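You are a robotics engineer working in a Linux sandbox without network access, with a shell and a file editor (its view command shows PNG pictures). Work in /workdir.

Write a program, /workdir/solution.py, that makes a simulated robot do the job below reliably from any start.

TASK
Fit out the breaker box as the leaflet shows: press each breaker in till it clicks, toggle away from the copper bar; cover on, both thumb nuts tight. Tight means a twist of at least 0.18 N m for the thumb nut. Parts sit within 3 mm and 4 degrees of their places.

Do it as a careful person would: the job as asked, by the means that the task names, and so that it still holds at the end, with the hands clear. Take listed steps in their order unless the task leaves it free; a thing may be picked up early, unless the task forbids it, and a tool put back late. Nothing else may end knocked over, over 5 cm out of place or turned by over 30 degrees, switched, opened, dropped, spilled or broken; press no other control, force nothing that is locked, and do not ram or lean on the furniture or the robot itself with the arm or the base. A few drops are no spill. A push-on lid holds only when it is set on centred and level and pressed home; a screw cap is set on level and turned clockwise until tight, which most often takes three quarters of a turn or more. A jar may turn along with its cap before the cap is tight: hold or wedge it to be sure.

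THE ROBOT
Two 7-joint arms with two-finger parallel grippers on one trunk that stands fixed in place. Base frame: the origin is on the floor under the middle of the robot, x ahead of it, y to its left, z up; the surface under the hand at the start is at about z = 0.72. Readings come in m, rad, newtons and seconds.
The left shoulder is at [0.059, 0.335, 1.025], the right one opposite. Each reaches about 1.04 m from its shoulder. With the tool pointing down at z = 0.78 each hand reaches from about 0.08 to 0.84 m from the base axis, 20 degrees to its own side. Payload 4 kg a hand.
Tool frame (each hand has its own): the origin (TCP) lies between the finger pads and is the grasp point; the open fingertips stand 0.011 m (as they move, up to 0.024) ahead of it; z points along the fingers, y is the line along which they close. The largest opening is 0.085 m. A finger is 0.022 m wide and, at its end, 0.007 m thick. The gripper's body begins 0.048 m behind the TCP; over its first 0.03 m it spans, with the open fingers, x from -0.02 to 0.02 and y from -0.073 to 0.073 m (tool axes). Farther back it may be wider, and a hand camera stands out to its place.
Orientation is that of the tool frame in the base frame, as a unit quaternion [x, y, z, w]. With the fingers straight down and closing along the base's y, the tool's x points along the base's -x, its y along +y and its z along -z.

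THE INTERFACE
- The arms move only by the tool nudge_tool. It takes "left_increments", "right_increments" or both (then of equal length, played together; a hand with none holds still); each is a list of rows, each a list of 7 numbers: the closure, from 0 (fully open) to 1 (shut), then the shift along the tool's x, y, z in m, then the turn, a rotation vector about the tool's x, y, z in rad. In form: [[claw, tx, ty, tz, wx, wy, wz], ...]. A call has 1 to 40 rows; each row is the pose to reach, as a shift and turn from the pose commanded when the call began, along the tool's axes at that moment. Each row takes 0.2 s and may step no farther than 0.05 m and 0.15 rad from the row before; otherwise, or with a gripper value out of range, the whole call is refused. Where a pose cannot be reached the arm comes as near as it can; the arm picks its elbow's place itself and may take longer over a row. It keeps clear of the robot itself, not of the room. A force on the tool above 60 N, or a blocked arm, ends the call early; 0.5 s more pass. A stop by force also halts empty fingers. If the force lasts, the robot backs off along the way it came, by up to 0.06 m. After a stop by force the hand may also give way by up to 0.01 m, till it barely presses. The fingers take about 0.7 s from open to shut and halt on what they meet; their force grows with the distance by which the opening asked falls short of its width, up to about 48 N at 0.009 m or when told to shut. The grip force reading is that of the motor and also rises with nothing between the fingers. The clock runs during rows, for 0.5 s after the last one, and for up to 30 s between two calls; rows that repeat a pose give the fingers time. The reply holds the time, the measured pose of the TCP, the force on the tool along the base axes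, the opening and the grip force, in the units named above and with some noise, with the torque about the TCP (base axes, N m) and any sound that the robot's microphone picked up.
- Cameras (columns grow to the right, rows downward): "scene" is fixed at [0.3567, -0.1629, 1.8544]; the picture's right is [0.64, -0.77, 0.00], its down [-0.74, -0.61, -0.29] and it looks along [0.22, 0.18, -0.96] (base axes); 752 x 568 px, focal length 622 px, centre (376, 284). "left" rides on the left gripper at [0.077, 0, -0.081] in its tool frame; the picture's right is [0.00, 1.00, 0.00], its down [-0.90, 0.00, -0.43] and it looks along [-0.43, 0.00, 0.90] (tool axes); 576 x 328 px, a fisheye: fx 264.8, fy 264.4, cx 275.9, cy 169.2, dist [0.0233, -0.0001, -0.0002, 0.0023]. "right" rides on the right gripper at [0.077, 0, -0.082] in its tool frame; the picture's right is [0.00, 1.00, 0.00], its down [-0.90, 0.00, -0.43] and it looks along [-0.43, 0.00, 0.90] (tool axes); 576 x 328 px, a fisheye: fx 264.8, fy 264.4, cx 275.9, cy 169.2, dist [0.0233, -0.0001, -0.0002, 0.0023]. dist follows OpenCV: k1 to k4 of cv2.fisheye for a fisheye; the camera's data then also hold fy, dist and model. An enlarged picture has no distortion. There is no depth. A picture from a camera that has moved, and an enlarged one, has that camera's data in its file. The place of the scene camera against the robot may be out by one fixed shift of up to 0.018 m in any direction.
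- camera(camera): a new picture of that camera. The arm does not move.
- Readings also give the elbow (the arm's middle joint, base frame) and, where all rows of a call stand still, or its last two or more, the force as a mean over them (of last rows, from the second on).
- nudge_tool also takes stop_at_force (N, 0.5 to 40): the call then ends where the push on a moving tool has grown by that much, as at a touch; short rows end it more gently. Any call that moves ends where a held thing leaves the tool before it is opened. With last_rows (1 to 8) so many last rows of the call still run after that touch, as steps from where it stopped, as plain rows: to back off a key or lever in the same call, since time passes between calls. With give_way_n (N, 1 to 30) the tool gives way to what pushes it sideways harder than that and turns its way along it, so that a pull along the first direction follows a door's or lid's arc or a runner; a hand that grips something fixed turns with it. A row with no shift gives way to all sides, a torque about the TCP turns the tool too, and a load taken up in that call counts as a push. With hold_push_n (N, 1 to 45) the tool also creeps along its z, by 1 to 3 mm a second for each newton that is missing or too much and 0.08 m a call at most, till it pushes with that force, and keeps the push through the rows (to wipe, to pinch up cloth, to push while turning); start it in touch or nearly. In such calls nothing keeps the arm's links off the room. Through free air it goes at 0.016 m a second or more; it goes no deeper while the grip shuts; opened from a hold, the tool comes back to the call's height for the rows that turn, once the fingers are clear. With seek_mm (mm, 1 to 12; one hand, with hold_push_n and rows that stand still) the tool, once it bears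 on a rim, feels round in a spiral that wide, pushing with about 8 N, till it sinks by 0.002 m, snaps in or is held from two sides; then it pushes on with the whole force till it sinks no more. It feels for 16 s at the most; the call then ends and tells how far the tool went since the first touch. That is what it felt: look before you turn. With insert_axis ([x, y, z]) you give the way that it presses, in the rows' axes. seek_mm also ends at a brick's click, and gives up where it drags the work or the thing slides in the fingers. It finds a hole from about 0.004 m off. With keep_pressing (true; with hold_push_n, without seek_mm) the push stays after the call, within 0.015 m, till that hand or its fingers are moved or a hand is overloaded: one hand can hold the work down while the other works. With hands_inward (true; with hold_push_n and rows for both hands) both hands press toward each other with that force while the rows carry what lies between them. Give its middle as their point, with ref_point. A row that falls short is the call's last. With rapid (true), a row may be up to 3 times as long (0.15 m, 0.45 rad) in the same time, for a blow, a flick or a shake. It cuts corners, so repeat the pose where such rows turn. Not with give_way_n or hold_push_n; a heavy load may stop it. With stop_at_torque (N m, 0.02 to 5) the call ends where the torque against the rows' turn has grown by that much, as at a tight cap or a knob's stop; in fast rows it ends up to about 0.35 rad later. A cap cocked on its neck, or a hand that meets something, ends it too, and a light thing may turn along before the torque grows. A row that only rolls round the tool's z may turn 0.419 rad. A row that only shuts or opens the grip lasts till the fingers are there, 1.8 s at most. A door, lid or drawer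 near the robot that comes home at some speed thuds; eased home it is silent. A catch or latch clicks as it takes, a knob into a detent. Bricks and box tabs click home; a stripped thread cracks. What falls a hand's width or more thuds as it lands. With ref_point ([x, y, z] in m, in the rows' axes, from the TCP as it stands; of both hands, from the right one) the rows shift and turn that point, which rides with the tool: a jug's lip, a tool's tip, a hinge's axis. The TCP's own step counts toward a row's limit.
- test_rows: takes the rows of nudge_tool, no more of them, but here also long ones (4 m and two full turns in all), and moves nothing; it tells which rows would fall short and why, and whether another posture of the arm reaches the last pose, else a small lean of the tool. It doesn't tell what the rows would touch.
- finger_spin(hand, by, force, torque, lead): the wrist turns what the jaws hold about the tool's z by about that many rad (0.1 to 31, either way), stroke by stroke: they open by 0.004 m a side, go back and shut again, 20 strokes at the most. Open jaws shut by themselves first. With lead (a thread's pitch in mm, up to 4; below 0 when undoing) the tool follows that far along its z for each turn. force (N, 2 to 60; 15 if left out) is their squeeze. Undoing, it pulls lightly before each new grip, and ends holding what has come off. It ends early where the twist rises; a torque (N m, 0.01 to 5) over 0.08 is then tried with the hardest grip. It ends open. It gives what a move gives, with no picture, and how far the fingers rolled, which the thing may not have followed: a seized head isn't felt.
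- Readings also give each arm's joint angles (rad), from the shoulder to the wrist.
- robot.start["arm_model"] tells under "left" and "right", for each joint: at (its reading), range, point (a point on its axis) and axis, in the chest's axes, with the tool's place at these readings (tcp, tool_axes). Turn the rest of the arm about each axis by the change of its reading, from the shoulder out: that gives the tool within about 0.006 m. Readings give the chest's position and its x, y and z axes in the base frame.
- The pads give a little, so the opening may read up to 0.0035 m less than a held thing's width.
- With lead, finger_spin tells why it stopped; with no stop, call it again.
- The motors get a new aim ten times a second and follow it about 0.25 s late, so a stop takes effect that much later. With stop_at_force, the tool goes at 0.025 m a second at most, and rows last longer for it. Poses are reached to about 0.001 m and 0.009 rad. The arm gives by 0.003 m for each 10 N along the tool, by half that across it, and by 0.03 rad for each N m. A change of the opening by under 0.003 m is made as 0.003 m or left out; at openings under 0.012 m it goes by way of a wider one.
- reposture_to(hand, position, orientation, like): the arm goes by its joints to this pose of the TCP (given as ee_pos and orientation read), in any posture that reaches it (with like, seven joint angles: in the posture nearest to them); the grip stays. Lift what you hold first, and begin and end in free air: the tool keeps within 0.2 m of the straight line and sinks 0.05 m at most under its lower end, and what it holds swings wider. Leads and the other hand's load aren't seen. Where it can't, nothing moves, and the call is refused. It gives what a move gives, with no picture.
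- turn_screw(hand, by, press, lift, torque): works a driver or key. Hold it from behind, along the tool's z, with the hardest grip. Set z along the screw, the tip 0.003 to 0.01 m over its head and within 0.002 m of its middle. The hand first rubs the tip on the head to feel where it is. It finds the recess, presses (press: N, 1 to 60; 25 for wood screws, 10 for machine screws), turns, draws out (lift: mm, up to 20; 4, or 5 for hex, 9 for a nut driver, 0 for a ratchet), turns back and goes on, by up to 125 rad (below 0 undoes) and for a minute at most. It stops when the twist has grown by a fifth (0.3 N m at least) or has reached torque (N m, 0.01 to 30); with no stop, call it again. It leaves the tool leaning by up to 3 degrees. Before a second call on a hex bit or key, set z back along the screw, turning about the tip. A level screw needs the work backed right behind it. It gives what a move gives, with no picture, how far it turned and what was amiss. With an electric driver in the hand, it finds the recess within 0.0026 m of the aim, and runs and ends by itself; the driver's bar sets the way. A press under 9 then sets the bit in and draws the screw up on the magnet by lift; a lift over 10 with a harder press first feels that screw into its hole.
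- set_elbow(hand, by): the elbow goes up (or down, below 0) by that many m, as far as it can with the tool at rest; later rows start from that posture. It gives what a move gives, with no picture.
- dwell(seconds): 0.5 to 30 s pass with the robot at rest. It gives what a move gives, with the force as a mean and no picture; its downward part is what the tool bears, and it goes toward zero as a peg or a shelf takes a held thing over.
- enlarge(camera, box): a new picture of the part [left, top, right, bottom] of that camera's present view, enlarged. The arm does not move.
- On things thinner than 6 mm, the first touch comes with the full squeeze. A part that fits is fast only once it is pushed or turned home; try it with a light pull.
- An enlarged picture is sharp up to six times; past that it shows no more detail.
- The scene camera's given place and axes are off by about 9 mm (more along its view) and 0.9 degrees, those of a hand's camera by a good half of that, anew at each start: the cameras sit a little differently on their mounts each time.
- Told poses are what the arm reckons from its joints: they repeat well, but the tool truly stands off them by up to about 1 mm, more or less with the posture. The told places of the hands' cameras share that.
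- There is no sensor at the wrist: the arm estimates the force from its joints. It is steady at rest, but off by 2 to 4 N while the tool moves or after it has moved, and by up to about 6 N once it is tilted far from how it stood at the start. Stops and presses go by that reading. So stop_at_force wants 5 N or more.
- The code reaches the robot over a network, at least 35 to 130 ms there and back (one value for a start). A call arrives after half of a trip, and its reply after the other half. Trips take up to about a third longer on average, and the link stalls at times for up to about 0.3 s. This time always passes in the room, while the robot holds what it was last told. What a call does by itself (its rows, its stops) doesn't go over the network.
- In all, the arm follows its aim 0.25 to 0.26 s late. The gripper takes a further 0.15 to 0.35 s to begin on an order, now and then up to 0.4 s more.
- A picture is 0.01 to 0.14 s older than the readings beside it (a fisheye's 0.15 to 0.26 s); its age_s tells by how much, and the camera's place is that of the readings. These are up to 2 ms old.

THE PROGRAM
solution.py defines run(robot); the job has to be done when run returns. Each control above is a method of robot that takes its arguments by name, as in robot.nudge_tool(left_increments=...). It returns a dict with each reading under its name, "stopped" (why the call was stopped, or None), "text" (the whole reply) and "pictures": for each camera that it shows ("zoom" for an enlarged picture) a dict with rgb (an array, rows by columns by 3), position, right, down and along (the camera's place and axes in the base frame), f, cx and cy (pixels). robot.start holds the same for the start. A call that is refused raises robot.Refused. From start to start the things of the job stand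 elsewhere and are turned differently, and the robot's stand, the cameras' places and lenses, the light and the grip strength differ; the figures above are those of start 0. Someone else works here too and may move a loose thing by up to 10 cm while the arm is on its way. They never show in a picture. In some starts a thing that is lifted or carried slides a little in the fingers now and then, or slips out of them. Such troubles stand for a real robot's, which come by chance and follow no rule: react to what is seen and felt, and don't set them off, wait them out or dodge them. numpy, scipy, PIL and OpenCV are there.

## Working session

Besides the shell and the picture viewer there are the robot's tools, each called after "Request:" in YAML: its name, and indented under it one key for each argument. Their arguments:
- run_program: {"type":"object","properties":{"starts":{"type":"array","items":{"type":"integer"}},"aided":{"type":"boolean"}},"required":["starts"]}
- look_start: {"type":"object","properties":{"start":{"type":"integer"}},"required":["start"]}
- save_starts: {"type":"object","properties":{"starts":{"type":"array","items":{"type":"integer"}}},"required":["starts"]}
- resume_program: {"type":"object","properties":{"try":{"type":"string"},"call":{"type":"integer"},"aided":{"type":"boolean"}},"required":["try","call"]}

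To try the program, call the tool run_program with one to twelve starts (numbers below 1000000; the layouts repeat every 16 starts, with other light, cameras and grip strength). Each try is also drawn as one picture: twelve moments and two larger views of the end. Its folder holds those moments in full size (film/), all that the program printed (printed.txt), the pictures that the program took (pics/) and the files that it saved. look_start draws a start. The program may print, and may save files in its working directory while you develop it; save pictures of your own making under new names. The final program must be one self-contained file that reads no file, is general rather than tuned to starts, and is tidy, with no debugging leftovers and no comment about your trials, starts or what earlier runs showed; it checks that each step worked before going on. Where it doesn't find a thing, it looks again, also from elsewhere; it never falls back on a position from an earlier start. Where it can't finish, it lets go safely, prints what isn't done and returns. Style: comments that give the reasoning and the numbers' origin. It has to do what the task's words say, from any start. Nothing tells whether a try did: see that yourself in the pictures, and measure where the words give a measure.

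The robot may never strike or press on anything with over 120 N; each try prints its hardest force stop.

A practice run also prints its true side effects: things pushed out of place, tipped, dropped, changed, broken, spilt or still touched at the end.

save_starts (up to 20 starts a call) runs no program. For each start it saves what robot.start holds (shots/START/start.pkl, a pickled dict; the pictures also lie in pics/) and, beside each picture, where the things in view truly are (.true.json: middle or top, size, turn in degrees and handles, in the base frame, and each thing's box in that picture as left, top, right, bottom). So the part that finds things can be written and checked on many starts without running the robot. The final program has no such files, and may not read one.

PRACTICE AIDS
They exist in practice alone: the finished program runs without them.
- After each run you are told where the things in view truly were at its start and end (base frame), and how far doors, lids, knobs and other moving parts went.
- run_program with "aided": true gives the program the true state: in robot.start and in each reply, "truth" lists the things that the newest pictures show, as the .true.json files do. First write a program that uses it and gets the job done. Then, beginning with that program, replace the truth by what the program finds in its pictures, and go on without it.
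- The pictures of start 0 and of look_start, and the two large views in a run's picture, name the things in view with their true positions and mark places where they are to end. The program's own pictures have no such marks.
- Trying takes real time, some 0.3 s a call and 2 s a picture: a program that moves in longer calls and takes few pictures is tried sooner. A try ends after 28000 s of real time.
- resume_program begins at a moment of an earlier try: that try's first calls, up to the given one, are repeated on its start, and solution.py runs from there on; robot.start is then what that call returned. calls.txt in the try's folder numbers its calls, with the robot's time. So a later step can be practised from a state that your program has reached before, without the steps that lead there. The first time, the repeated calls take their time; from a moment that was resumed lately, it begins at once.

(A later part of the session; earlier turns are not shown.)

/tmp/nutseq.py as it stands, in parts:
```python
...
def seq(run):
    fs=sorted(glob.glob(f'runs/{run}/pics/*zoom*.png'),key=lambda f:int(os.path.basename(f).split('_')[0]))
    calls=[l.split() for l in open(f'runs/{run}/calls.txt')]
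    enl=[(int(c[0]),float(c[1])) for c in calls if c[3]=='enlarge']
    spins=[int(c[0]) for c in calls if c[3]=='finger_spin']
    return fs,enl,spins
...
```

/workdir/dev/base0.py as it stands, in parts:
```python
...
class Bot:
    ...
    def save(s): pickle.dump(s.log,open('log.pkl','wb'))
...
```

```bash
cd /workdir; cat src/p0_head.py src/p3_arm.py
```

```text
"""Fit out the breaker box: seven breakers, the cover and two thumb nuts.

Every thing is a small solid model whose edges are fitted to the hand cameras' pictures.
A breaker has to go in upright, held by its nose, as its neighbours leave no room at its
sides. One that lies is therefore first stood up on the bare table and then taken again.

Poses are 4 x 4 matrices in the base frame. Lengths are in m, those of the models in mm.
"""
from contextlib import suppress
from functools import cached_property, lru_cache, partial
from itertools import islice, product

import cv2
import numpy as np
from scipy.spatial import ConvexHull
from scipy.spatial.transform import Rotation

MM = 0.001
DEG = np.pi / 180


class Trouble(Exception):
    """A step did not work. The text says what was seen or felt, and where is the place to look."""

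    def __init__(self, text, where=None):
        super().__init__(text)
        self.where = where


# ---------------------------------------------------------------------------- poses

def pose(position=(0, 0, 0), rotation=None):
    result = np.eye(4)
    result[:3, 3] = position
    if rotation is not None:
        result[:3, :3] = rotation
    return result


def shift(x=0.0, y=0.0, z=0.0):
    return pose((x, y, z))


def turn(x=0.0, y=0.0, z=0.0):
    return pose(rotation=Rotation.from_rotvec([x, y, z]).as_matrix())


def from_vector(vector):
    """The pose of a shift (three numbers) and a rotation vector (three more)."""
    return pose(vector[:3], Rotation.from_rotvec(vector[3:6]).as_matrix())


def to_vector(transform):
    return np.r_[transform[:3, 3], Rotation.from_matrix(transform[:3, :3]).as_rotvec()]


def inverse(transform):
    return np.linalg.inv(transform)


def apply(transform, points):
    return np.asarray(points) @ transform[:3, :3].T + transform[:3, 3]


def gap(a, b):
    """Distance and angle between two poses."""
    vector = to_vector(inverse(a) @ b)
    return np.linalg.norm(vector[:3]), np.linalg.norm(vector[3:])


def within(a, b, distance, angle):
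    return np.all(np.less(gap(a, b), (distance, angle)))


def heading(transform):
    """Direction of a pose's x axis, seen from above."""
    return np.arctan2(transform[1, 0], transform[0, 0])


def levelled(transform):
    return pose(transform[:3, 3]) @ turn(z=heading(transform))


def unit(vectors):
    return vectors / np.maximum(np.linalg.norm(vectors, axis=-1, keepdims=True), 1e-12)


def swing(a, b):
    """Rotation vector of the shortest turn from direction a to direction b."""
    axis = np.cross(a, b)
    return unit(axis) * np.arctan2(np.linalg.norm(axis), np.dot(a, b))


FINGERS_DOWN = turn(y=np.pi)


# ---------------------------------------------------------------------------- the arms

OPEN = 0.085
# Elbow up, wrist bent downward. The arms mirror each other, so both take these angles.
EASY_POSTURE = np.array([0.0, 0.8, -0.3, 1.3, 0.1, 1.1, 0.0])
# Planned postures keep off the joints' ends, and off the stretched elbow and wrist. Nor do
# they bend the wrist upward, as the way there leads through the stretched one.
JOINT_LOW = np.array([-2.0, 0.05, -2.0, 0.22, -1.5, 0.35, -2.85])
JOINT_HIGH = np.array([2.0, 1.60, 2.0, 2.35, 1.5, 1.92, 2.85])


class Kinematics:
    """The arm model of robot.start, for many postures at once."""

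    def __init__(self, model, chest):
        self.at = np.array(model["at"])
        self.points = apply(chest, model["point"])
        self.axes = unit(np.array(model["axis"]) @ chest[:3, :3].T)
        self.tool = chest @ pose(model["tcp"], np.array(model["tool_axes"]).T)
        self.cross = np.array([np.cross(np.eye(3), axis) for axis in self.axes])
        self.sense = np.sign(self.axes[6] @ self.tool[:3, 2])      # of the last joint, about the tool's z

    def forward(self, joints):
        """Tool poses, with a point and the direction of each joint's axis."""
        count = len(joints)
        rotation, offset = np.tile(np.eye(3), (count, 1, 1)), np.zeros((count, 3))
        points, axes = np.empty((count, 7, 3)), np.empty((count, 7, 3))
        for j, cross in enumerate(self.cross):
            points[:, j] = rotation @ self.points[j] + offset
            axes[:, j] = rotation @ self.axes[j]
            angle = (joints[:, j] - self.at[j])[:, None, None]
            rotation = rotation @ (np.eye(3) + np.sin(angle) * cross
                                   + (1 - np.cos(angle)) * (cross @ cross))
            offset = points[:, j] - rotation @ self.points[j]
        chain = np.tile(np.eye(4), (count, 1, 1))
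        chain[:, :3, :3], chain[:, :3, 3] = rotation, offset
        return chain @ self.tool, points, axes

    def solve(self, targets, any_roll=False):
        """Postures for the tool poses, and what each costs (infinite: out of reach)."""
        targets = np.asarray(targets)
        joints = np.tile(EASY_POSTURE, (len(targets), 1))
        for step in range(45):
            tools, points, axes = self.forward(joints)
            # The last joint only rolls the tool, so it is set outright.
            relative = tools[:, :3, :3].transpose(0, 2, 1) @ targets[:, :3, :3]
            roll = np.arctan2(relative[:, 1, 0] - relative[:, 0, 1],
                              relative[:, 0, 0] + relative[:, 1, 1])
            miss = np.concatenate([targets[:, :3, 3] - tools[:, :3, 3],
                                   0.3 * (targets[:, :3, 2] - tools[:, :3, 2])], axis=1)
            if step == 44:
                break
            axes, points = axes[:, :6], points[:, :6]
            jacobian = np.concatenate([np.cross(axes, tools[:, None, :3, 3] - points),
                                       0.3 * np.cross(axes, tools[:, None, :3, 2])], axis=2)
            ease = (0.15 if step < 30 else 0.0) * (EASY_POSTURE - joints)[:, :6]
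            normal = jacobian @ jacobian.transpose(0, 2, 1) + 3e-4 * np.eye(6)
            left = miss - np.einsum("nji,nj->ni", jacobian, ease)
            change = ease + np.linalg.solve(normal, jacobian @ left[:, :, None])[:, :, 0]
            change *= np.minimum(1, 0.4 / np.maximum(np.abs(change).max(1, keepdims=True), 1e-9))
            joints[:, :6] = np.clip(joints[:, :6] + change, JOINT_LOW[:6], JOINT_HIGH[:6])
        joints[:, 6] = roll * self.sense
        # How far wrist or tool go over to the other side, where the other hand waits 0.49 m out.
        across = np.max(-np.sign(self.points[1, 1]) * np.c_[points[:, 5, 1], tools[:, 1, 3]], axis=1)
        reached = ((np.linalg.norm(miss, axis=1) < 1.0 * MM) & (across < 0.36)
                   & (any_roll | (np.abs(joints[:, 6]) < JOINT_HIGH[6]))
                   & (points[:, 3, 2] > 1.0)            # the elbow well over the table
                   & (points[:, 5, 0] > 0.22))          # the wrist clear of the trunk
        room = np.minimum(joints - JOINT_LOW, JOINT_HIGH - joints)
        cost = (np.maximum(0.4 - room, 0).sum(axis=1) * 2 + 10 * np.maximum(across - 0.2, 0)
                + 0.15 * np.sum((joints - EASY_POSTURE)[:, :6] ** 2, axis=1))
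        return joints, np.where(reached, cost, np.inf)


class Hand:
    """One arm with its gripper and camera. It keeps track of the commanded pose."""

    def __init__(self, robot, name, readings):
        self.robot, self.name, self.readings = robot, name, readings
        self.side = 1 if name == "left" else -1
        chest = pose(readings["chest position"], np.array(readings["chest axes"]).T)
        self.kinematics = Kinematics(robot.start["arm_model"][name], chest)
        self.commanded = self.tool
        self.opening = OPEN
        self.load = None                   # the thing held
        self.grasp = None                  # how it was taken
        self.hold = np.eye(4)              # its pose in the tool frame
        self.clicked = False               # whether a click was heard since this was reset
        self.lens = inverse(self.tool) @ told_camera(robot.start["pictures"][name])
        self.mount = np.eye(4)             # the camera's true pose within its told one
        self.balance = np.ones(3, np.float32)
        self.first_view = View(robot.start["pictures"][name], self)

    def read(self, key):
        return self.readings[f"{self.name}_{key}"]

    @property
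    def tool(self):
        return pose(self.read("ee_pos"), Rotation.from_quat(self.read("orientation")).as_matrix())

    def call(self, control, **arguments):
        try:
            reply = getattr(self.robot, control)(**arguments)
        except self.robot.Refused as refusal:
            raise Trouble(f"{control} was refused: {refusal}") from refusal
        self.readings.update({k: v for k, v in reply.items() if k != "pictures"})
        self.clicked |= "snap" in str(reply.get("heard"))
        return reply

    def look(self, point=None, radius=1.0):
        """An enlarged picture of what lies within the radius of a point, or of all ahead."""
        fisheye = self.first_view
        local = (0, 0, 1) if point is None else apply(inverse(self.tool @ self.lens @ self.mount), point)
        half = np.clip(fisheye.focal[0] * np.arctan2(radius, np.linalg.norm(local)), 30, 160)
        centre = np.clip(fisheye.pixels(np.array(local, float)), half, fisheye.size - half)
        box = [int(value) for value in (*(centre - half), *(centre + half))]
        return View(self.call("enlarge", camera=self.name, box=box)["pictures"]["zoom"], self)

    def rows(self, poses, stride=0.045):
        """Rows through the poses, within 0.05 m and 0.15 rad of each other."""
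        origin, rows, last = inverse(self.commanded), [], np.zeros(6)
        for target in poses:
            vector = to_vector(origin @ target)
            step = vector - last
            count = int(max(np.linalg.norm(step[:3]) / stride, np.linalg.norm(step[3:]) / 0.14)) + 1
            rows += [[1 - self.opening / OPEN, *(last + step * k / count).tolist()]
                     for k in range(1, count + 1)]
            last = vector
        return rows

    def play(self, poses, settle=0, stride=0.045, **options):
        """Goes through the poses, in as many calls as it takes, till a call is stopped."""
        poses = list(poses) + [poses[-1]] * settle
        while poses:
            count = 1                      # a rotation vector flips at pi: stay under that
            while (count < len(poses) and gap(self.commanded, poses[count])[1] < 2.4
                   and len(self.rows(poses[:count + 1], stride)) <= 40):
                count += 1
            reply = self.call("nudge_tool", **options,
                              **{f"{self.name}_increments": self.rows(poses[:count], stride)})
            self.commanded, poses = poses[count - 1], poses[count:]
            if reply["stopped"] or not self.is_at(self.commanded, 6 * MM, 3 * DEG):
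                self.commanded = self.tool
                break
        return reply

    def feel(self, target, force, slack=2.5 * MM):
        """Goes to a pose till it touches.

        The force is only reckoned, and now and then stops the tool in free air. So a stop
        that is more than the slack short of the pose counts only the third time.
        """
        for _ in range(3):
            reply = self.play([target], settle=1, stop_at_force=force)
            if self.is_at(target, slack) or "force" not in (reply["stopped"] or ""):
                break
        return reply

    def is_at(self, target, distance=2.5 * MM, angle=1.5 * DEG):
        return within(target, self.tool, distance, angle)

    def set_opening(self, opening):
        """Opens or shuts the fingers where the hand is, and tells their true opening."""
        self.opening = float(np.clip(opening, 0.0, OPEN))
        self.play([self.commanded], settle=2)
        return self.read("grip_width")
```

Request:
run_program:
  starts: [125,115,126,112,113,114,116,117,118,119,121,123]

```text
start 125: the program ran to its end; ended at 1737 s after 647 calls; force stops 0; side effects: none; picture: runs/056_start125/film.png
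truly, at the start (base frame, m): breaker cover middle [0.595, -0.41, 0.753], turned -90.0 degrees; double breaker middle [0.692, 0.252, 0.757], turned 26.0 degrees; ground-fault breaker middle [0.604, 0.188, 0.744], turned -152.0 degrees; single breaker middle [0.628, 0.39, 0.74], turned 90.0 degrees; single breaker middle [0.661, 0.125, 0.744], turned -95.0 degrees; ground-fault breaker middle [0.461, 0.083, 0.74], turned -180.0 degrees; single breaker middle [0.458, 0.204, 0.739], turned -180.0 degrees; single breaker middle [0.8, 0.178, 0.744], turned 0.0 degrees; thumb nut middle [0.75, -0.223, 0.74], turned 164.0 degrees; thumb nut middle [0.811, -0.384, 0.733], turned -147.0 degrees; breaker box middle [0.595, -0.07, 0.771], turned -90.0 degrees; breaker box kit board middle [0.64, -0.11, 0.73], turned -90.0 degrees
truly, at the end (base frame, m): breaker cover middle [0.595, -0.07, 0.811], turned -90.0 degrees; double breaker middle [0.595, 0.006, 0.782], turned -90.0 degrees; ground-fault breaker middle [0.595, -0.108, 0.782], turned -90.0 degrees; single breaker middle [0.595, -0.083, 0.782], turned -90.0 degrees; single breaker middle [0.595, -0.057, 0.782], turned -90.0 degrees; ground-fault breaker middle [0.595, -0.032, 0.782], turned -90.0 degrees; single breaker middle [0.595, -0.133, 0.782], turned -90.0 degrees; single breaker middle [0.595, -0.159, 0.782], turned -90.0 degrees; thumb nut middle [0.595, 0.059, 0.809], turned -116.0 degrees; thumb nut middle [0.595, -0.199, 0.809], turned -52.0 degrees
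Trouble: the single breaker slipped in the right hand.
Trouble: the single breaker slipped in the right hand.
Trouble: the single breaker slipped in the left hand.
Trouble: the single breaker slipped in the left hand.
Trouble: the single breaker slipped in the left hand.
Trouble: the single breaker slipped in the right hand.
Done.

start 115: the program ran to its end; ended at 1468 s after 536 calls; force stops 0; side effects: none; picture: runs/056_start115/film.png
truly, at the start (base frame, m): breaker cover middle [0.595, -0.31, 0.753], turned -90.0 degrees; double breaker middle [0.759, 0.465, 0.757], turned 125.0 degrees; ground-fault breaker middle [0.631, 0.477, 0.743], turned 90.0 degrees; single breaker middle [0.525, 0.24, 0.744], turned -39.0 degrees; single breaker middle [0.698, 0.289, 0.744], turned -141.0 degrees; ground-fault breaker middle [0.66, 0.228, 0.744], turned -89.0 degrees; single breaker middle [0.551, 0.369, 0.744], turned -58.0 degrees; single breaker middle [0.658, 0.387, 0.744], turned -88.0 degrees; thumb nut middle [0.758, -0.385, 0.74], turned 0.0 degrees; thumb nut middle [0.816, -0.35, 0.733], turned -86.0 degrees; breaker box middle [0.595, 0.03, 0.771], turned -90.0 degrees; breaker box kit board middle [0.64, -0.01, 0.73], turned -90.0 degrees
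truly, at the end (base frame, m): breaker cover middle [0.596, 0.03, 0.811], turned -90.0 degrees; double breaker middle [0.596, 0.107, 0.782], turned -90.0 degrees; ground-fault breaker middle [0.596, 0.068, 0.782], turned -90.0 degrees; single breaker middle [0.596, -0.059, 0.782], turned -90.0 degrees; single breaker middle [0.596, -0.033, 0.782], turned -90.0 degrees; ground-fault breaker middle [0.596, -0.008, 0.782], turned -90.0 degrees; single breaker middle [0.596, 0.018, 0.782], turned -90.0 degrees; single breaker middle [0.596, 0.043, 0.782], turned -90.0 degrees; thumb nut middle [0.596, 0.159, 0.809], turned 11.0 degrees; thumb nut middle [0.596, -0.099, 0.809], turned -130.0 degrees
Done.

start 126: the program ran to its end; ended at 1606 s after 578 calls; force stops 0; side effects: none; picture: runs/056_start126/film.png
truly, at the start (base frame, m): breaker cover middle [0.595, -0.36, 0.753], turned -90.0 degrees; double breaker middle [0.821, 0.27, 0.753], turned 0.0 degrees; ground-fault breaker middle [0.489, 0.263, 0.744], turned 47.0 degrees; single breaker middle [0.675, 0.283, 0.744], turned 130.0 degrees; single breaker middle [0.581, 0.45, 0.739], turned 90.0 degrees; ground-fault breaker middle [0.722, -0.036, 0.744], turned -167.0 degrees; single breaker middle [0.56, 0.257, 0.769], turned 30.0 degrees; single breaker middle [0.706, 0.395, 0.744], turned 144.0 degrees; thumb nut middle [0.833, -0.363, 0.728], turned -21.0 degrees; thumb nut middle [0.739, -0.153, 0.74], turned -122.0 degrees; breaker box middle [0.595, -0.02, 0.771], turned -90.0 degrees; breaker box kit board middle [0.64, -0.06, 0.73], turned -90.0 degrees
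truly, at the end (base frame, m): breaker cover middle [0.597, -0.02, 0.811], turned -90.0 degrees; double breaker middle [0.596, 0.056, 0.782], turned -90.0 degrees; ground-fault breaker middle [0.596, 0.018, 0.782], turned -90.0 degrees; single breaker middle [0.596, -0.109, 0.782], turned -90.0 degrees; single breaker middle [0.596, -0.032, 0.782], turned -90.0 degrees; ground-fault breaker middle [0.596, -0.058, 0.782], turned -90.0 degrees; single breaker middle [0.596, -0.007, 0.782], turned -90.0 degrees; single breaker middle [0.596, -0.083, 0.782], turned -90.0 degrees; thumb nut middle [0.596, -0.149, 0.809], turned -10.0 degrees; thumb nut middle [0.596, 0.109, 0.809], turned -25.0 degrees
Trouble: the double breaker slipped in the left hand.
Trouble: the ground-fault breaker slipped in the right hand.
Trouble: the single breaker slipped in the right hand.
Trouble: the single breaker slipped in the right hand.
Trouble: the single breaker slipped in the right hand.
Done.

start 112: the program ran to its end; ended at 1299 s after 467 calls; force stops 0; side effects: none; picture: runs/056_start112/film.png
truly, at the start (base frame, m): breaker cover middle [0.595, -0.41, 0.753], turned -90.0 degrees; double breaker middle [0.626, 0.138, 0.757], turned -20.0 degrees; ground-fault breaker middle [0.463, 0.212, 0.741], turned -180.0 degrees; single breaker middle [0.745, 0.368, 0.744], turned 79.0 degrees; single breaker middle [0.477, 0.316, 0.744], turned -180.0 degrees; ground-fault breaker middle [0.771, 0.129, 0.744], turned 164.0 degrees; single breaker middle [0.628, 0.386, 0.741], turned 90.0 degrees; single breaker middle [0.821, 0.196, 0.74], turned 0.0 degrees; thumb nut middle [0.729, -0.378, 0.74], turned -161.0 degrees; thumb nut middle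 [0.745, -0.248, 0.74], turned 116.0 degrees; breaker box middle [0.595, -0.07, 0.771], turned -90.0 degrees; breaker box kit board middle [0.64, -0.11, 0.73], turned -90.0 degrees
truly, at the end (base frame, m): breaker cover middle [0.595, -0.07, 0.811], turned -90.0 degrees; double breaker middle [0.596, 0.007, 0.782], turned -90.0 degrees; ground-fault breaker middle [0.596, -0.031, 0.782], turned -90.0 degrees; single breaker middle [0.596, -0.133, 0.782], turned -90.0 degrees; single breaker middle [0.596, -0.057, 0.782], turned -90.0 degrees; ground-fault breaker middle [0.596, -0.107, 0.782], turned -90.0 degrees; single breaker middle [0.596, -0.082, 0.782], turned -90.0 degrees; single breaker middle [0.596, -0.158, 0.782], turned -91.0 degrees; thumb nut middle [0.596, 0.06, 0.809], turned -158.0 degrees; thumb nut middle [0.596, -0.198, 0.809], turned 30.0 degrees
Done.

start 113: the program ran to its end; ended at 1448 s after 525 calls; force stops 0; side effects: none; picture: runs/056_start113/film.png
truly, at the start (base frame, m): breaker cover middle [0.595, -0.26, 0.753], turned -90.0 degrees; double breaker middle [0.829, 0.301, 0.751], turned -5.0 degrees; ground-fault breaker middle [0.541, 0.533, 0.742], turned 90.0 degrees; single breaker middle [0.74, 0.491, 0.744], turned 162.0 degrees; single breaker middle [0.744, 0.29, 0.744], turned 122.0 degrees; ground-fault breaker middle [0.683, 0.404, 0.744], turned 92.0 degrees; single breaker middle [0.648, 0.328, 0.744], turned 128.0 degrees; single breaker middle [0.459, 0.257, 0.74], turned -180.0 degrees; thumb nut middle [0.734, -0.071, 0.74], turned -94.0 degrees; thumb nut middle [0.765, -0.21, 0.74], turned 83.0 degrees; breaker box middle [0.595, 0.08, 0.771], turned -90.0 degrees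; breaker box kit board middle [0.639, 0.04, 0.73], turned -90.0 degrees
truly, at the end (base frame, m): breaker cover middle [0.595, 0.08, 0.811], turned -90.0 degrees; double breaker middle [0.595, 0.156, 0.782], turned -90.0 degrees; ground-fault breaker middle [0.595, 0.042, 0.782], turned -90.0 degrees; single breaker middle [0.595, 0.017, 0.782], turned -90.0 degrees; single breaker middle [0.595, 0.068, 0.782], turned -90.0 degrees; ground-fault breaker middle [0.595, 0.118, 0.782], turned -90.0 degrees; single breaker middle [0.595, 0.093, 0.782], turned -90.0 degrees; single breaker middle [0.595, -0.009, 0.782], turned -90.0 degrees; thumb nut middle [0.595, -0.049, 0.809], turned 133.0 degrees; thumb nut middle [0.595, 0.209, 0.809], turned -56.0 degrees
Done.

start 114: the program ran to its end; ended at 1311 s after 459 calls; force stops 0; side effects: none; picture: runs/056_start114/film.png
truly, at the start (base frame, m): breaker cover middle [0.645, -0.41, 0.753], turned -90.0 degrees; double breaker middle [0.749, 0.408, 0.751], turned 90.0 degrees; ground-fault breaker middle [0.591, 0.388, 0.741], turned 90.0 degrees; single breaker middle [0.619, 0.245, 0.744], turned 168.0 degrees; single breaker middle [0.525, 0.262, 0.744], turned -180.0 degrees; ground-fault breaker middle [0.681, 0.285, 0.744], turned 3.0 degrees; single breaker middle [0.764, 0.286, 0.744], turned 18.0 degrees; single breaker middle [0.77, 0.124, 0.744], turned 86.0 degrees; thumb nut middle [0.816, -0.266, 0.74], turned 176.0 degrees; thumb nut middle [0.762, -0.331, 0.74], turned 179.0 degrees; breaker box middle [0.645, -0.07, 0.771], turned -90.0 degrees; breaker box kit board middle [0.69, -0.11, 0.73], turned -90.0 degrees
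truly, at the end (base frame, m): breaker cover middle [0.646, -0.07, 0.811], turned -90.0 degrees; double breaker middle [0.646, 0.007, 0.782], turned -90.0 degrees; ground-fault breaker middle [0.646, -0.108, 0.782], turned -90.0 degrees; single breaker middle [0.646, -0.133, 0.782], turned -90.0 degrees; single breaker middle [0.646, -0.057, 0.782], turned -90.0 degrees; ground-fault breaker middle [0.646, -0.032, 0.782], turned -90.0 degrees; single breaker middle [0.646, -0.082, 0.782], turned -90.0 degrees; single breaker middle [0.646, -0.159, 0.782], turned -90.0 degrees; thumb nut middle [0.646, -0.199, 0.809], turned -95.0 degrees; thumb nut middle [0.646, 0.059, 0.809], turned 10.0 degrees
Trouble: the ground-fault breaker slipped in the left hand.
Done.

start 116: the program ran to its end; ended at 1681 s after 626 calls; force stops 0; side effects: none; picture: runs/056_start116/film.png
truly, at the start (base frame, m): breaker cover middle [0.595, -0.31, 0.753], turned -90.0 degrees; double breaker middle [0.488, 0.417, 0.757], turned -130.0 degrees; ground-fault breaker middle [0.787, 0.284, 0.744], turned 65.0 degrees; single breaker middle [0.662, 0.338, 0.744], turned 108.0 degrees; single breaker middle [0.466, 0.191, 0.742], turned -180.0 degrees; ground-fault breaker middle [0.452, 0.289, 0.739], turned 180.0 degrees; single breaker middle [0.615, 0.427, 0.744], turned -168.0 degrees; single breaker middle [0.779, 0.366, 0.744], turned -7.0 degrees; thumb nut middle [0.754, 0.085, 0.74], turned 48.0 degrees; thumb nut middle [0.715, -0.259, 0.74], turned 124.0 degrees; breaker box middle [0.595, 0.03, 0.771], turned -90.0 degrees; breaker box kit board middle [0.64, -0.01, 0.73], turned -90.0 degrees; breaker box leaflet middle [0.902, -0.01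, 0.853], turned -90.0 degrees
truly, at the end (base frame, m): breaker cover middle [0.596, 0.03, 0.811], turned -90.0 degrees; double breaker middle [0.595, 0.107, 0.782], turned -90.0 degrees; ground-fault breaker middle [0.595, -0.008, 0.782], turned -90.0 degrees; single breaker middle [0.595, 0.018, 0.782], turned -90.0 degrees; single breaker middle [0.595, 0.043, 0.782], turned -90.0 degrees; ground-fault breaker middle [0.595, 0.069, 0.782], turned -90.0 degrees; single breaker middle [0.596, -0.033, 0.782], turned -90.0 degrees; single breaker middle [0.596, -0.058, 0.782], turned -90.0 degrees; thumb nut middle [0.596, -0.098, 0.809], turned -25.0 degrees; thumb nut middle [0.595, 0.16, 0.809], turned -120.0 degrees
Trouble: the ground-fault breaker slipped in the left hand.
Trouble: the box is not where it was.
Trouble: the box is not where it was.
Done.

start 117: the program ran to its end; ended at 1404 s after 507 calls; force stops 0; side effects: none; picture: runs/056_start117/film.png
truly, at the start (base frame, m): breaker cover middle [0.595, -0.36, 0.753], turned -90.0 degrees; double breaker middle [0.725, 0.408, 0.757], turned 85.0 degrees; ground-fault breaker middle [0.519, 0.286, 0.744], turned 85.0 degrees; single breaker middle [0.461, 0.167, 0.74], turned 180.0 degrees; single breaker middle [0.618, 0.421, 0.744], turned 86.0 degrees; ground-fault breaker middle [0.785, 0.207, 0.744], turned -3.0 degrees; single breaker middle [0.501, 0.364, 0.744], turned 9.0 degrees; single breaker middle [0.686, 0.198, 0.744], turned 48.0 degrees; thumb nut middle [0.719, -0.158, 0.74], turned -60.0 degrees; thumb nut middle [0.796, -0.38, 0.74], turned 65.0 degrees; breaker box middle [0.595, -0.02, 0.771], turned -90.0 degrees; breaker box kit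 board middle [0.64, -0.06, 0.73], turned -90.0 degrees
truly, at the end (base frame, m): breaker cover middle [0.595, -0.019, 0.811], turned -90.0 degrees; double breaker middle [0.596, 0.056, 0.782], turned -90.0 degrees; ground-fault breaker middle [0.596, 0.018, 0.782], turned -90.0 degrees; single breaker middle [0.596, -0.109, 0.782], turned -90.0 degrees; single breaker middle [0.596, -0.007, 0.782], turned -90.0 degrees; ground-fault breaker middle [0.596, -0.058, 0.782], turned -90.0 degrees; single breaker middle [0.596, -0.033, 0.782], turned -90.0 degrees; single breaker middle [0.596, -0.083, 0.782], turned -90.0 degrees; thumb nut middle [0.596, 0.109, 0.809], turned -2.0 degrees; thumb nut middle [0.596, -0.149, 0.809], turned 9.0 degrees
Trouble: the single breaker slipped in the left hand.
Trouble: the ground-fault breaker slipped in the left hand.
Done.

start 118: the program ran to its end; ended at 1472 s after 508 calls; force stops 0; side effects: none; picture: runs/056_start118/film.png
truly, at the start (base frame, m): breaker cover middle [0.595, -0.41, 0.753], turned -90.0 degrees; double breaker middle [0.461, 0.335, 0.754], turned -180.0 degrees; ground-fault breaker middle [0.587, 0.39, 0.74], turned 90.0 degrees; single breaker middle [0.461, 0.171, 0.741], turned -180.0 degrees; single breaker middle [0.714, 0.121, 0.744], turned 40.0 degrees; ground-fault breaker middle [0.722, 0.038, 0.744], turned -23.0 degrees; single breaker middle [0.706, 0.392, 0.74], turned 90.0 degrees; single breaker middle [0.793, 0.169, 0.744], turned -13.0 degrees; thumb nut middle [0.765, -0.476, 0.74], turned 45.0 degrees; thumb nut middle [0.724, -0.219, 0.74], turned 41.0 degrees; breaker box middle [0.595, -0.07, 0.771], turned -90.0 degrees; breaker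 box kit board middle [0.64, -0.11, 0.73], turned -90.0 degrees; breaker box leaflet middle [0.902, -0.11, 0.853], turned -90.0 degrees
truly, at the end (base frame, m): breaker cover middle [0.595, -0.07, 0.811], turned -90.0 degrees; double breaker middle [0.594, 0.007, 0.782], turned -89.0 degrees; ground-fault breaker middle [0.594, -0.031, 0.782], turned -89.0 degrees; single breaker middle [0.595, -0.082, 0.782], turned -89.0 degrees; single breaker middle [0.595, -0.133, 0.782], turned -89.0 degrees; ground-fault breaker middle [0.595, -0.107, 0.782], turned -89.0 degrees; single breaker middle [0.594, -0.057, 0.782], turned -89.0 degrees; single breaker middle [0.596, -0.158, 0.782], turned -89.0 degrees; thumb nut middle [0.596, -0.198, 0.809], turned -151.0 degrees; thumb nut middle [0.593, 0.06, 0.809], turned 133.0 degrees
Trouble: the box is not where it was.
Done.

start 119: the program ran to its end; ended at 1596 s after 570 calls; force stops 0; side effects: none; picture: runs/056_start119/film.png
truly, at the start (base frame, m): breaker cover middle [0.645, -0.31, 0.753], turned -90.0 degrees; double breaker middle [0.734, 0.47, 0.757], turned 97.0 degrees; ground-fault breaker middle [0.682, 0.29, 0.744], turned 4.0 degrees; single breaker middle [0.784, 0.13, 0.744], turned -158.0 degrees; single breaker middle [0.613, 0.476, 0.743], turned 90.0 degrees; ground-fault breaker middle [0.759, 0.377, 0.744], turned -127.0 degrees; single breaker middle [0.555, 0.399, 0.744], turned -117.0 degrees; single breaker middle [0.852, 0.348, 0.744], turned -18.0 degrees; thumb nut middle [0.781, -0.392, 0.74], turned 101.0 degrees; thumb nut middle [0.767, -0.339, 0.74], turned 90.0 degrees; breaker box middle [0.645, 0.03, 0.771], turned -90.0 degrees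; breaker box kit board middle [0.69, -0.01, 0.73], turned -90.0 degrees
truly, at the end (base frame, m): breaker cover middle [0.645, 0.029, 0.811], turned 90.0 degrees; double breaker middle [0.646, 0.106, 0.782], turned -90.0 degrees; ground-fault breaker middle [0.646, 0.068, 0.782], turned -90.0 degrees; single breaker middle [0.646, -0.059, 0.782], turned -90.0 degrees; single breaker middle [0.646, 0.017, 0.782], turned -90.0 degrees; ground-fault breaker middle [0.646, -0.008, 0.782], turned -90.0 degrees; single breaker middle [0.646, 0.043, 0.782], turned -90.0 degrees; single breaker middle [0.646, -0.033, 0.782], turned -90.0 degrees; thumb nut middle [0.646, 0.159, 0.809], turned 99.0 degrees; thumb nut middle [0.646, -0.099, 0.809], turned 125.0 degrees
Trouble: the single breaker slipped in the left hand.
Trouble: the single breaker slipped in the left hand.
Trouble: the ground-fault breaker slipped in the right hand.
Trouble: the single breaker slipped in the right hand.
Done.

start 121: the program ran to its end; ended at 1617 s after 598 calls; force stops 0; side effects: none; picture: runs/056_start121/film.png
truly, at the start (base frame, m): breaker cover middle [0.595, -0.21, 0.753], turned -90.0 degrees; double breaker middle [0.582, 0.359, 0.757], turned 141.0 degrees; ground-fault breaker middle [0.751, 0.148, 0.744], turned 13.0 degrees; single breaker middle [0.725, 0.376, 0.744], turned 165.0 degrees; single breaker middle [0.61, 0.449, 0.744], turned -68.0 degrees; ground-fault breaker middle [0.751, 0.595, 0.74], turned 90.0 degrees; single breaker middle [0.521, 0.463, 0.744], turned -98.0 degrees; single breaker middle [0.75, 0.478, 0.744], turned 24.0 degrees; thumb nut middle [0.777, -0.297, 0.74], turned -60.0 degrees; thumb nut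 middle [0.71, -0.062, 0.74], turned -58.0 degrees; breaker box kit board middle [0.639, 0.09, 0.73], turned -90.0 degrees; breaker box middle [0.595, 0.13, 0.771], turned -90.0 degrees
truly, at the end (base frame, m): breaker cover middle [0.595, 0.13, 0.811], turned -90.0 degrees; double breaker middle [0.596, 0.206, 0.782], turned -90.0 degrees; ground-fault breaker middle [0.596, 0.092, 0.782], turned -90.0 degrees; single breaker middle [0.596, 0.117, 0.782], turned -90.0 degrees; single breaker middle [0.596, 0.143, 0.782], turned -90.0 degrees; ground-fault breaker middle [0.596, 0.168, 0.782], turned -90.0 degrees; single breaker middle [0.595, 0.041, 0.782], turned -90.0 degrees; single breaker middle [0.596, 0.067, 0.782], turned -90.0 degrees; thumb nut middle [0.595, 0.001, 0.809], turned 31.0 degrees; thumb nut middle [0.596, 0.259, 0.809], turned -119.0 degrees
Trouble: the double breaker slipped in the left hand.
Trouble: the double breaker slipped in the right hand.
Trouble: the single breaker slipped in the left hand.
Trouble: the single breaker slipped in the left hand.
Trouble: the single breaker slipped in the left hand.
Trouble: the single breaker touched down too early.
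Done.

start 123: the program ran to its end; ended at 1572 s after 580 calls; force stops 0; side effects: none; picture: runs/056_start123/film.png
truly, at the start (base frame, m): breaker cover middle [0.595, -0.41, 0.753], turned -90.0 degrees; double breaker middle [0.769, 0.34, 0.757], turned -150.0 degrees; ground-fault breaker middle [0.6, 0.215, 0.744], turned 177.0 degrees; single breaker middle [0.831, 0.188, 0.739], turned 0.0 degrees; single breaker middle [0.603, 0.396, 0.739], turned 90.0 degrees; ground-fault breaker middle [0.651, 0.121, 0.744], turned 84.0 degrees; single breaker middle [0.732, 0.228, 0.744], turned -99.0 degrees; single breaker middle [0.731, -0.127, 0.744], turned 157.0 degrees; thumb nut middle [0.746, -0.213, 0.74], turned -70.0 degrees; thumb nut middle [0.767, -0.435, 0.74], turned 95.0 degrees; breaker box middle [0.595, -0.07, 0.771], turned -90.0 degrees; breaker box kit board middle [0.64, -0.11, 0.73], turned -90.0 degrees; breaker box leaflet middle [0.902, -0.11, 0.853], turned -90.0 degrees
truly, at the end (base frame, m): breaker cover middle [0.595, -0.07, 0.811], turned -90.0 degrees; double breaker middle [0.596, 0.006, 0.782], turned -90.0 degrees; ground-fault breaker middle [0.596, -0.032, 0.782], turned -90.0 degrees; single breaker middle [0.596, -0.133, 0.782], turned -90.0 degrees; single breaker middle [0.596, -0.083, 0.782], turned -90.0 degrees; ground-fault breaker middle [0.596, -0.108, 0.782], turned -90.0 degrees; single breaker middle [0.596, -0.057, 0.782], turned -90.0 degrees; single breaker middle [0.596, -0.159, 0.782], turned -90.0 degrees; thumb nut middle [0.596, 0.059, 0.809], turned 98.0 degrees; thumb nut middle [0.596, -0.199, 0.809], turned 7.0 degrees
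Trouble: the single breaker slipped in the left hand.
Trouble: the single breaker slipped in the left hand.
Trouble: the single breaker slipped in the left hand.
Trouble: the single breaker slipped in the left hand.
Done.
```

```bash
cd /workdir; cat > /tmp/ends.py <<'E'
import glob,re,sys
from PIL import Image, ImageDraw
runs=sorted(glob.glob(f'/workdir/runs/{sys.argv[1]}_start*'))
W=420
sheet=Image.new('RGB',(W*4,W*3))
for k,r in enumerate(runs):
    ps=sorted(glob.glob(r+'/pics/*zoom*.png'),key=lambda p:int(re.findall(r'\d+',p.split('/')[-1])[0]))
    im=Image.open(ps[-1]).convert('RGB').resize((W,W))
    ImageDraw.Draw(im).text((4,4),r.split('/')[-1],fill=(255,0,0))
    sheet.paste(im,(k%4*W,k//4*W))
sheet.save('/tmp/m.png')
E
python3 /tmp/ends.py 056; ls runs/056_start119 runs/056_start119/film; grep -n -A22 "^def cover_\|^COVER\b\|^COVER =" src/p1_shapes.py | head -70
```

```text
runs/056_start119:
calls.txt
film
film.png
pics
printed.txt
solution.py

runs/056_start119/film:
00_0s.png
01_44s.png
02_111s.png
03_166s.png
04_240s.png
05_339s.png
06_477s.png
07_665s.png
08_913s.png
09_1067s.png
10_1342s.png
11_1596s.png
145:COVER = Shape(COVER_SOLIDS, lines=mirrored([circle(4.5, PLATE, STUD_X, count=12)], 0), spacing=6)
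146-
147-# The nut's z runs along its thread, up from the hub's end. It takes six turns of 1 mm.
148-HUB, NUT_TOP, THREAD = 5.0, 17.0, 6.0
149-NUT_SOLIDS = [cylinder(13.7, (HUB, NUT_TOP), count=24), cylinder(9, (0, HUB))]
150-NUT = Shape(NUT_SOLIDS, lines=[circle(5, 0, count=10), circle(3.35, NUT_TOP, count=10)], spacing=3)
151-# The hole is countersunk at the hub's end, where the thread starts, and plain at the other.
152-COUNTERSINK, BORE = (Shape(plain=NUT_SOLIDS, lines=[rim], spacing=1.5) for rim in (circle(5, 0), circle(3.35, NUT_TOP)))
153-NUT_SEAT = BOX_TOP + PLATE
154-
155-
156-def box_shape(widths=(), covered=False, nuts=()):
157-    """The box with breakers of these widths in it, perhaps the cover, and nuts on these sides.
158-
159-    x along the slots from left to right, y toward the copper bar, z up from its base.
160-    The cover has 1.5 mm of play on the studs, so its edges tell nothing of the box.
161-    """
162-    taken = sum(widths)
163-    breakers = [solid + slot_seat(sum(widths[:k]), slots)
164-                for k, slots in enumerate(widths) for solid in breaker_solids(slots)]
165-    bar = [block(((taken - 4) * PITCH - 0.2, 101.8), (23.3, 35.9), (SEAT, 19.8))] if taken < 8 else []
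166-    return Shape(mirrored([block((-149.9, 149.9), (77.2, 79.9), (0, BOX_TOP))], 1)
167-                 + mirrored([block((147.2, 149.9), (-79.9, 79.9), (0, BOX_TOP)),
```

View /tmp/m.png

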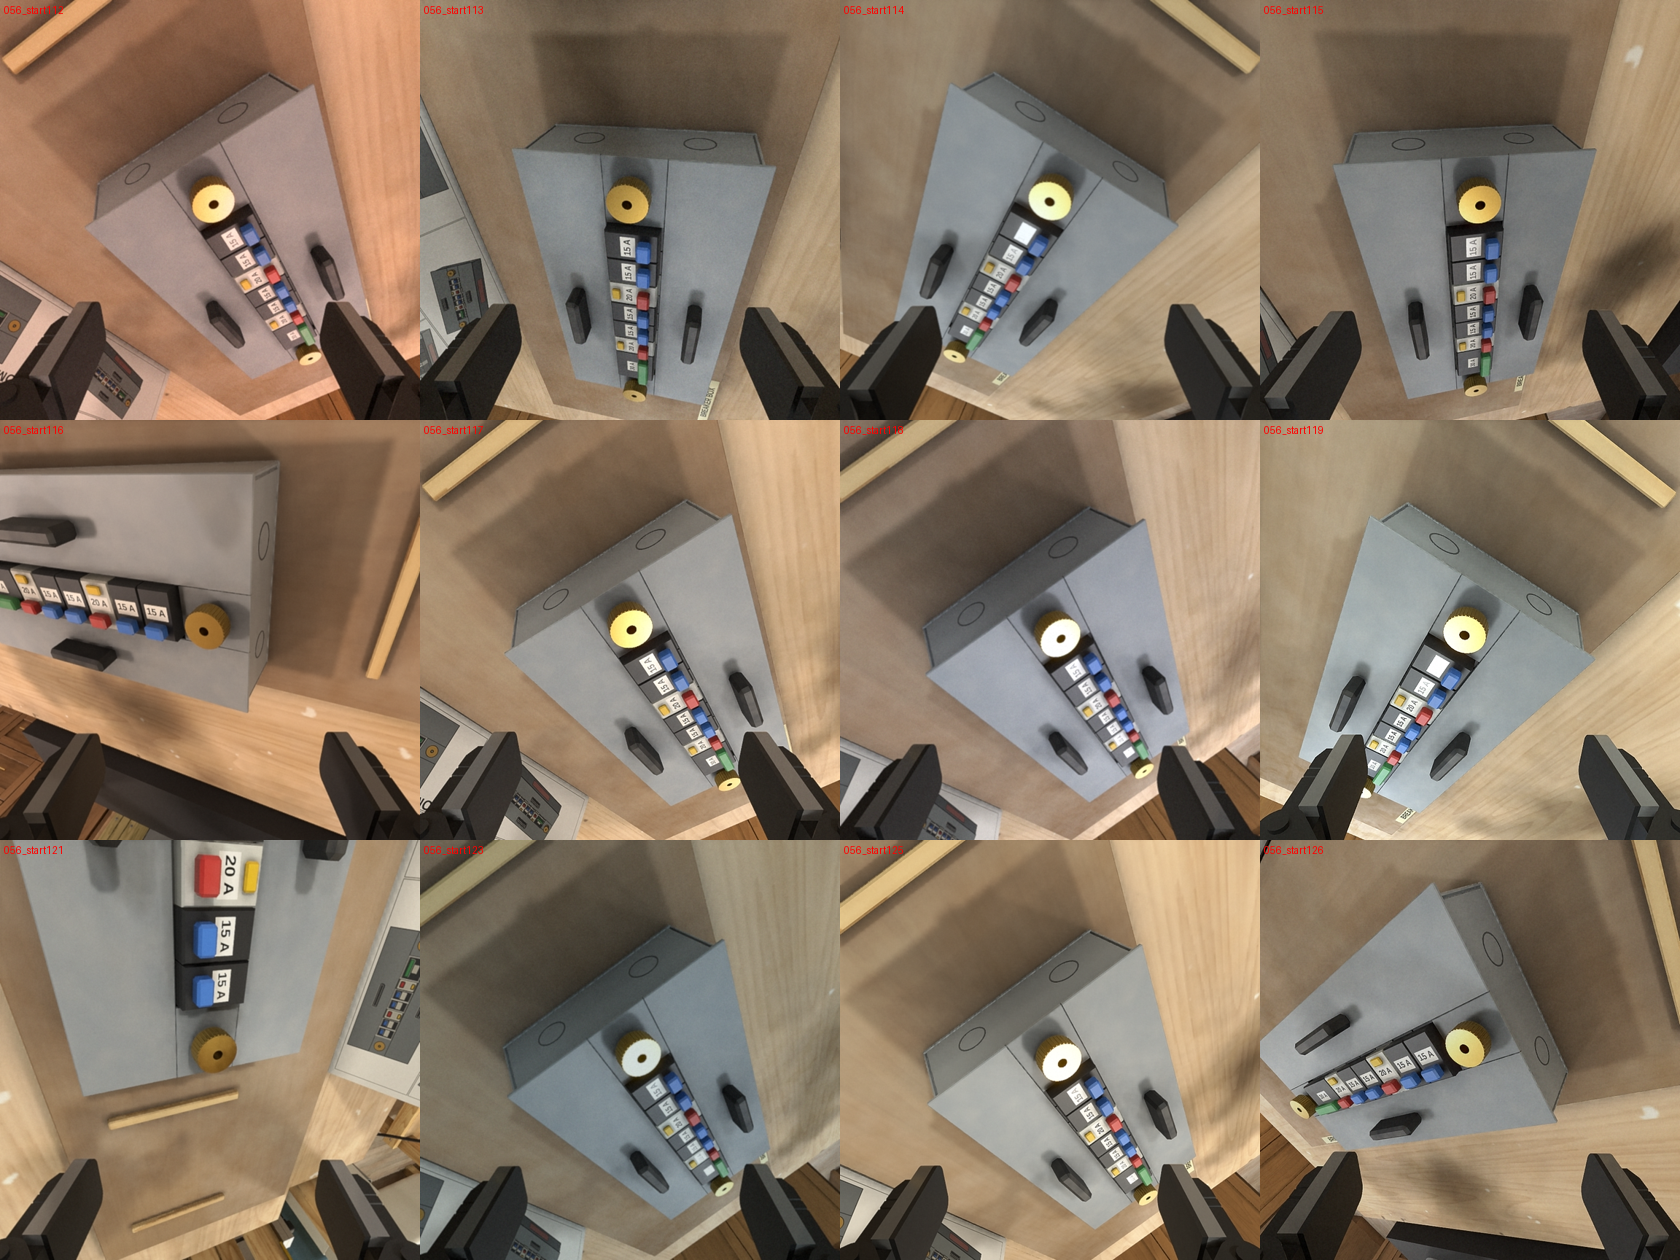

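View /workdir/runs/056_start119/film.png

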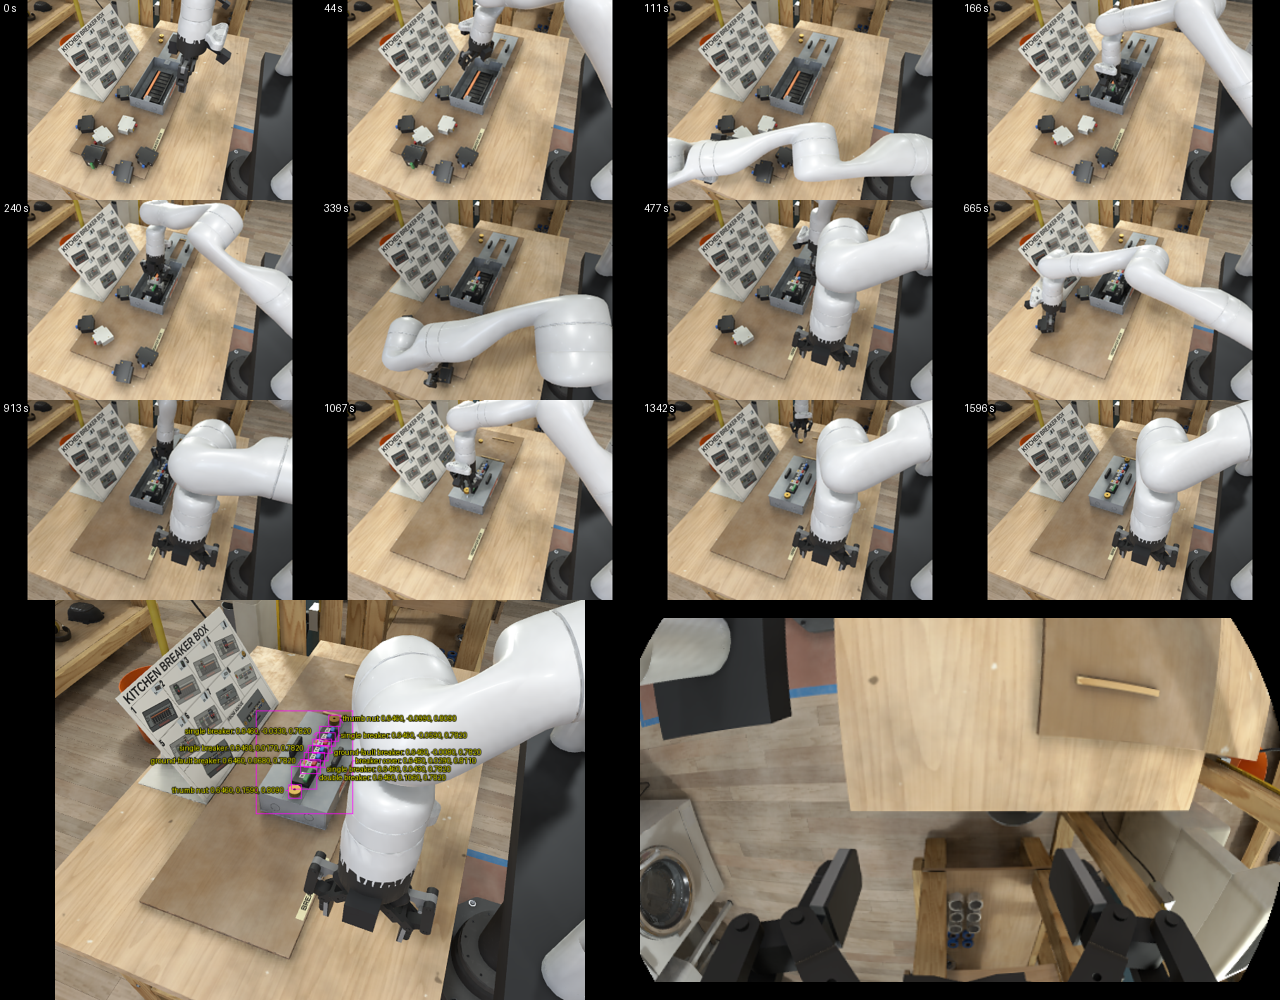

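```bash
cd /workdir; sed -n 132,146p src/p1_shapes.py; grep -n "COVER_KIND =" -A4 src/*.py; head -c 600 runs/056_start119/calls.txt; echo; awk '{print substr($0,1,150)}' runs/056_start119/calls.txt | sed -n '335,395p'; cat /tmp/nutseq.py
```

```text
    return Shape(solids, lines=lines, spacing=3.5)


def slot_seat(before, slots):
    """Where a breaker sits in the box, with so many of the eight slots taken to its left."""
    return np.array([(before + slots / 2 - 4) * PITCH, 0.0, SEAT])


# The cover has the same axes as the box; z up from its underside.
PLATE, HANDLE_Y, HANDLE_TOP = 2.5, 52.0, 27.0
COVER_SOLIDS = (mirrored([block((-153, 153), (21, 83), (0, PLATE)),
                          chamfered((-30, 30), (HANDLE_Y - 6, HANDLE_Y + 6), (PLATE, HANDLE_TOP), 3)], 1)
                + mirrored([block((103, 153), (-21, 21), (0, PLATE))], 0))
COVER = Shape(COVER_SOLIDS, lines=mirrored([circle(4.5, PLATE, STUD_X, count=12)], 0), spacing=6)

src/p2b_find.py:81:COVER_KIND = Kind("cover", COVER, [
src/p2b_find.py-82-    ("dark", lattice((-22, 0, 22), (HANDLE_Y,), (20,)), 1),
src/p2b_find.py-83-    ("dark", lattice((-22, 0, 22), (-HANDLE_Y,), (20,)), 1),
src/p2b_find.py-84-    ("white", lattice((-145, -105, -65, 65, 105, 145), (-75, -30, 30, 75), (PLATE,)), 3),
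src/p2b_find.py-85-    ("wood", lattice((-80, -40, 0, 40, 80), (0,), (PLATE,)), 1)], [np.eye(4)],
1 0.1 s enlarge
2 0.3 s enlarge
3 5.3 s nudge_tool
4 8.1 s nudge_tool
5 8.2 s enlarge
6 11.5 s nudge_tool
7 11.6 s enlarge
8 14.7 s nudge_tool
9 14.8 s enlarge
10 20.7 s nudge_tool
11 25.3 s nudge_tool
12 25.4 s enlarge
13 28.7 s nudge_tool
14 28.8 s enlarge
15 31.9 s nudge_tool
16 32.0 s enlarge
17 37.1 s nudge_tool
18 37.2 s enlarge
19 39.4 s nudge_tool
20 39.5 s enlarge
21 41.6 s nudge_tool
22 41.7 s enlarge
23 43.8 s nudge_tool
24 43.9 s enlarge
25 48.0 s nudge_tool
26 52.6 s nudge_tool
27 52.7 s enlarge
28 54.9 s nudge_tool
29 55.0 s enlarge
30 57.1 s nudge_tool
31 57.2 s enlarge
32 59.5 
335 736.5 s nudge_tool
336 736.6 s enlarge
337 741.7 s nudge_tool
338 741.8 s enlarge
339 742.9 s nudge_tool
340 747.1 s nudge_tool
341 751.2 s nudge_tool
342 752.4 s nudge_tool
343 756.3 s nudge_tool
344 758.5 s nudge_tool
345 758.6 s enlarge
346 760.8 s nudge_tool
347 760.9 s enlarge
348 769.8 s nudge_tool
349 772.0 s nudge_tool
350 772.1 s enlarge
351 773.6 s nudge_tool
352 775.6 s nudge_tool
353 777.4 s nudge_tool
354 779.0 s nudge_tool
355 781.2 s nudge_tool
356 781.3 s enlarge
357 785.6 s nudge_tool
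358 785.7 s enlarge
359 789.5 s nudge_tool
360 789.6 s enlarge
361 790.9 s nudge_tool
362 792.2 s nudge_tool
363 794.4 s nudge_tool
364 796.6 s nudge_tool
365 798.8 s nudge_tool
366 801.5 s nudge_tool
367 803.1 s nudge_tool
368 804.9 s nudge_tool
369 812.3 s nudge_tool
370 817.4 s nudge_tool
371 817.5 s enlarge
372 819.0 s nudge_tool
373 821.0 s nudge_tool
374 822.8 s nudge_tool
375 824.9 s nudge_tool
376 827.1 s nudge_tool
377 827.2 s enlarge
378 828.5 s nudge_tool
379 832.7 s nudge_tool
380 832.8 s enlarge
381 834.7 s nudge_tool
382 836.3 s nudge_tool
383 838.1 s nudge_tool
384 846.5 s nudge_tool
385 849.6 s nudge_tool
386 849.8 s enlarge
387 851.2 s nudge_tool
388 853.2 s nudge_tool
389 855.1 s nudge_tool
390 856.9 s nudge_tool
391 859.1 s nudge_tool
392 859.2 s enlarge
393 863.8 s nudge_tool
394 866.0 s nudge_tool
395 866.1 s enlarge
import cv2, glob, os, json, sys, numpy as np
def seq(run):
    fs=sorted(glob.glob(f'runs/{run}/pics/*zoom*.png'),key=lambda f:int(os.path.basename(f).split('_')[0]))
    calls=[l.split() for l in open(f'runs/{run}/calls.txt')]
    enl=[(int(c[0]),float(c[1])) for c in calls if c[3]=='enlarge']
    spins=[int(c[0]) for c in calls if c[3]=='finger_spin']
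    return fs,enl,spins
def sheet(rows,out='/tmp/m.png',w=200):
    R=[]
    for sel in rows:
        ims=[]
        for f,e in sel:
            p=np.round(json.load(open(f[:-3]+'json'))['position'],2)
            im=cv2.resize(cv2.imread(f),(w,w)); cv2.putText(im,f'{f.split("/")[1][9:]} #{e[0]} {e[1]:.0f}s',(3,13),0,0.42,(0,255,255),1); cv2.putText(im,f'{p}',(3,28),0,0.4,(0,255,255),1); ims.append(im)
        R.append(ims)
    n=max(map(len,R)); cv2.imwrite(out,np.vstack([np.hstack(r+[np.zeros((w,w,3),np.uint8)]*(n-len(r))) for r in R]))
```

```bash
cd /workdir; python3 - <<'E'
import sys; sys.path.insert(0,'/tmp')
from nutseq import *
fs,enl,sp=seq('056_start119')
print(len(fs),len(enl),sp)
sel=[(f,e) for f,e in zip(fs,enl) if 905<e[1]<1070]
print(len(sel))
sheet([sel[i:i+6] for i in range(0,len(sel),6)],w=260)
E
```

```text
126 126 [511, 512, 513, 514, 515, 557, 558, 559, 560, 561]
17
```

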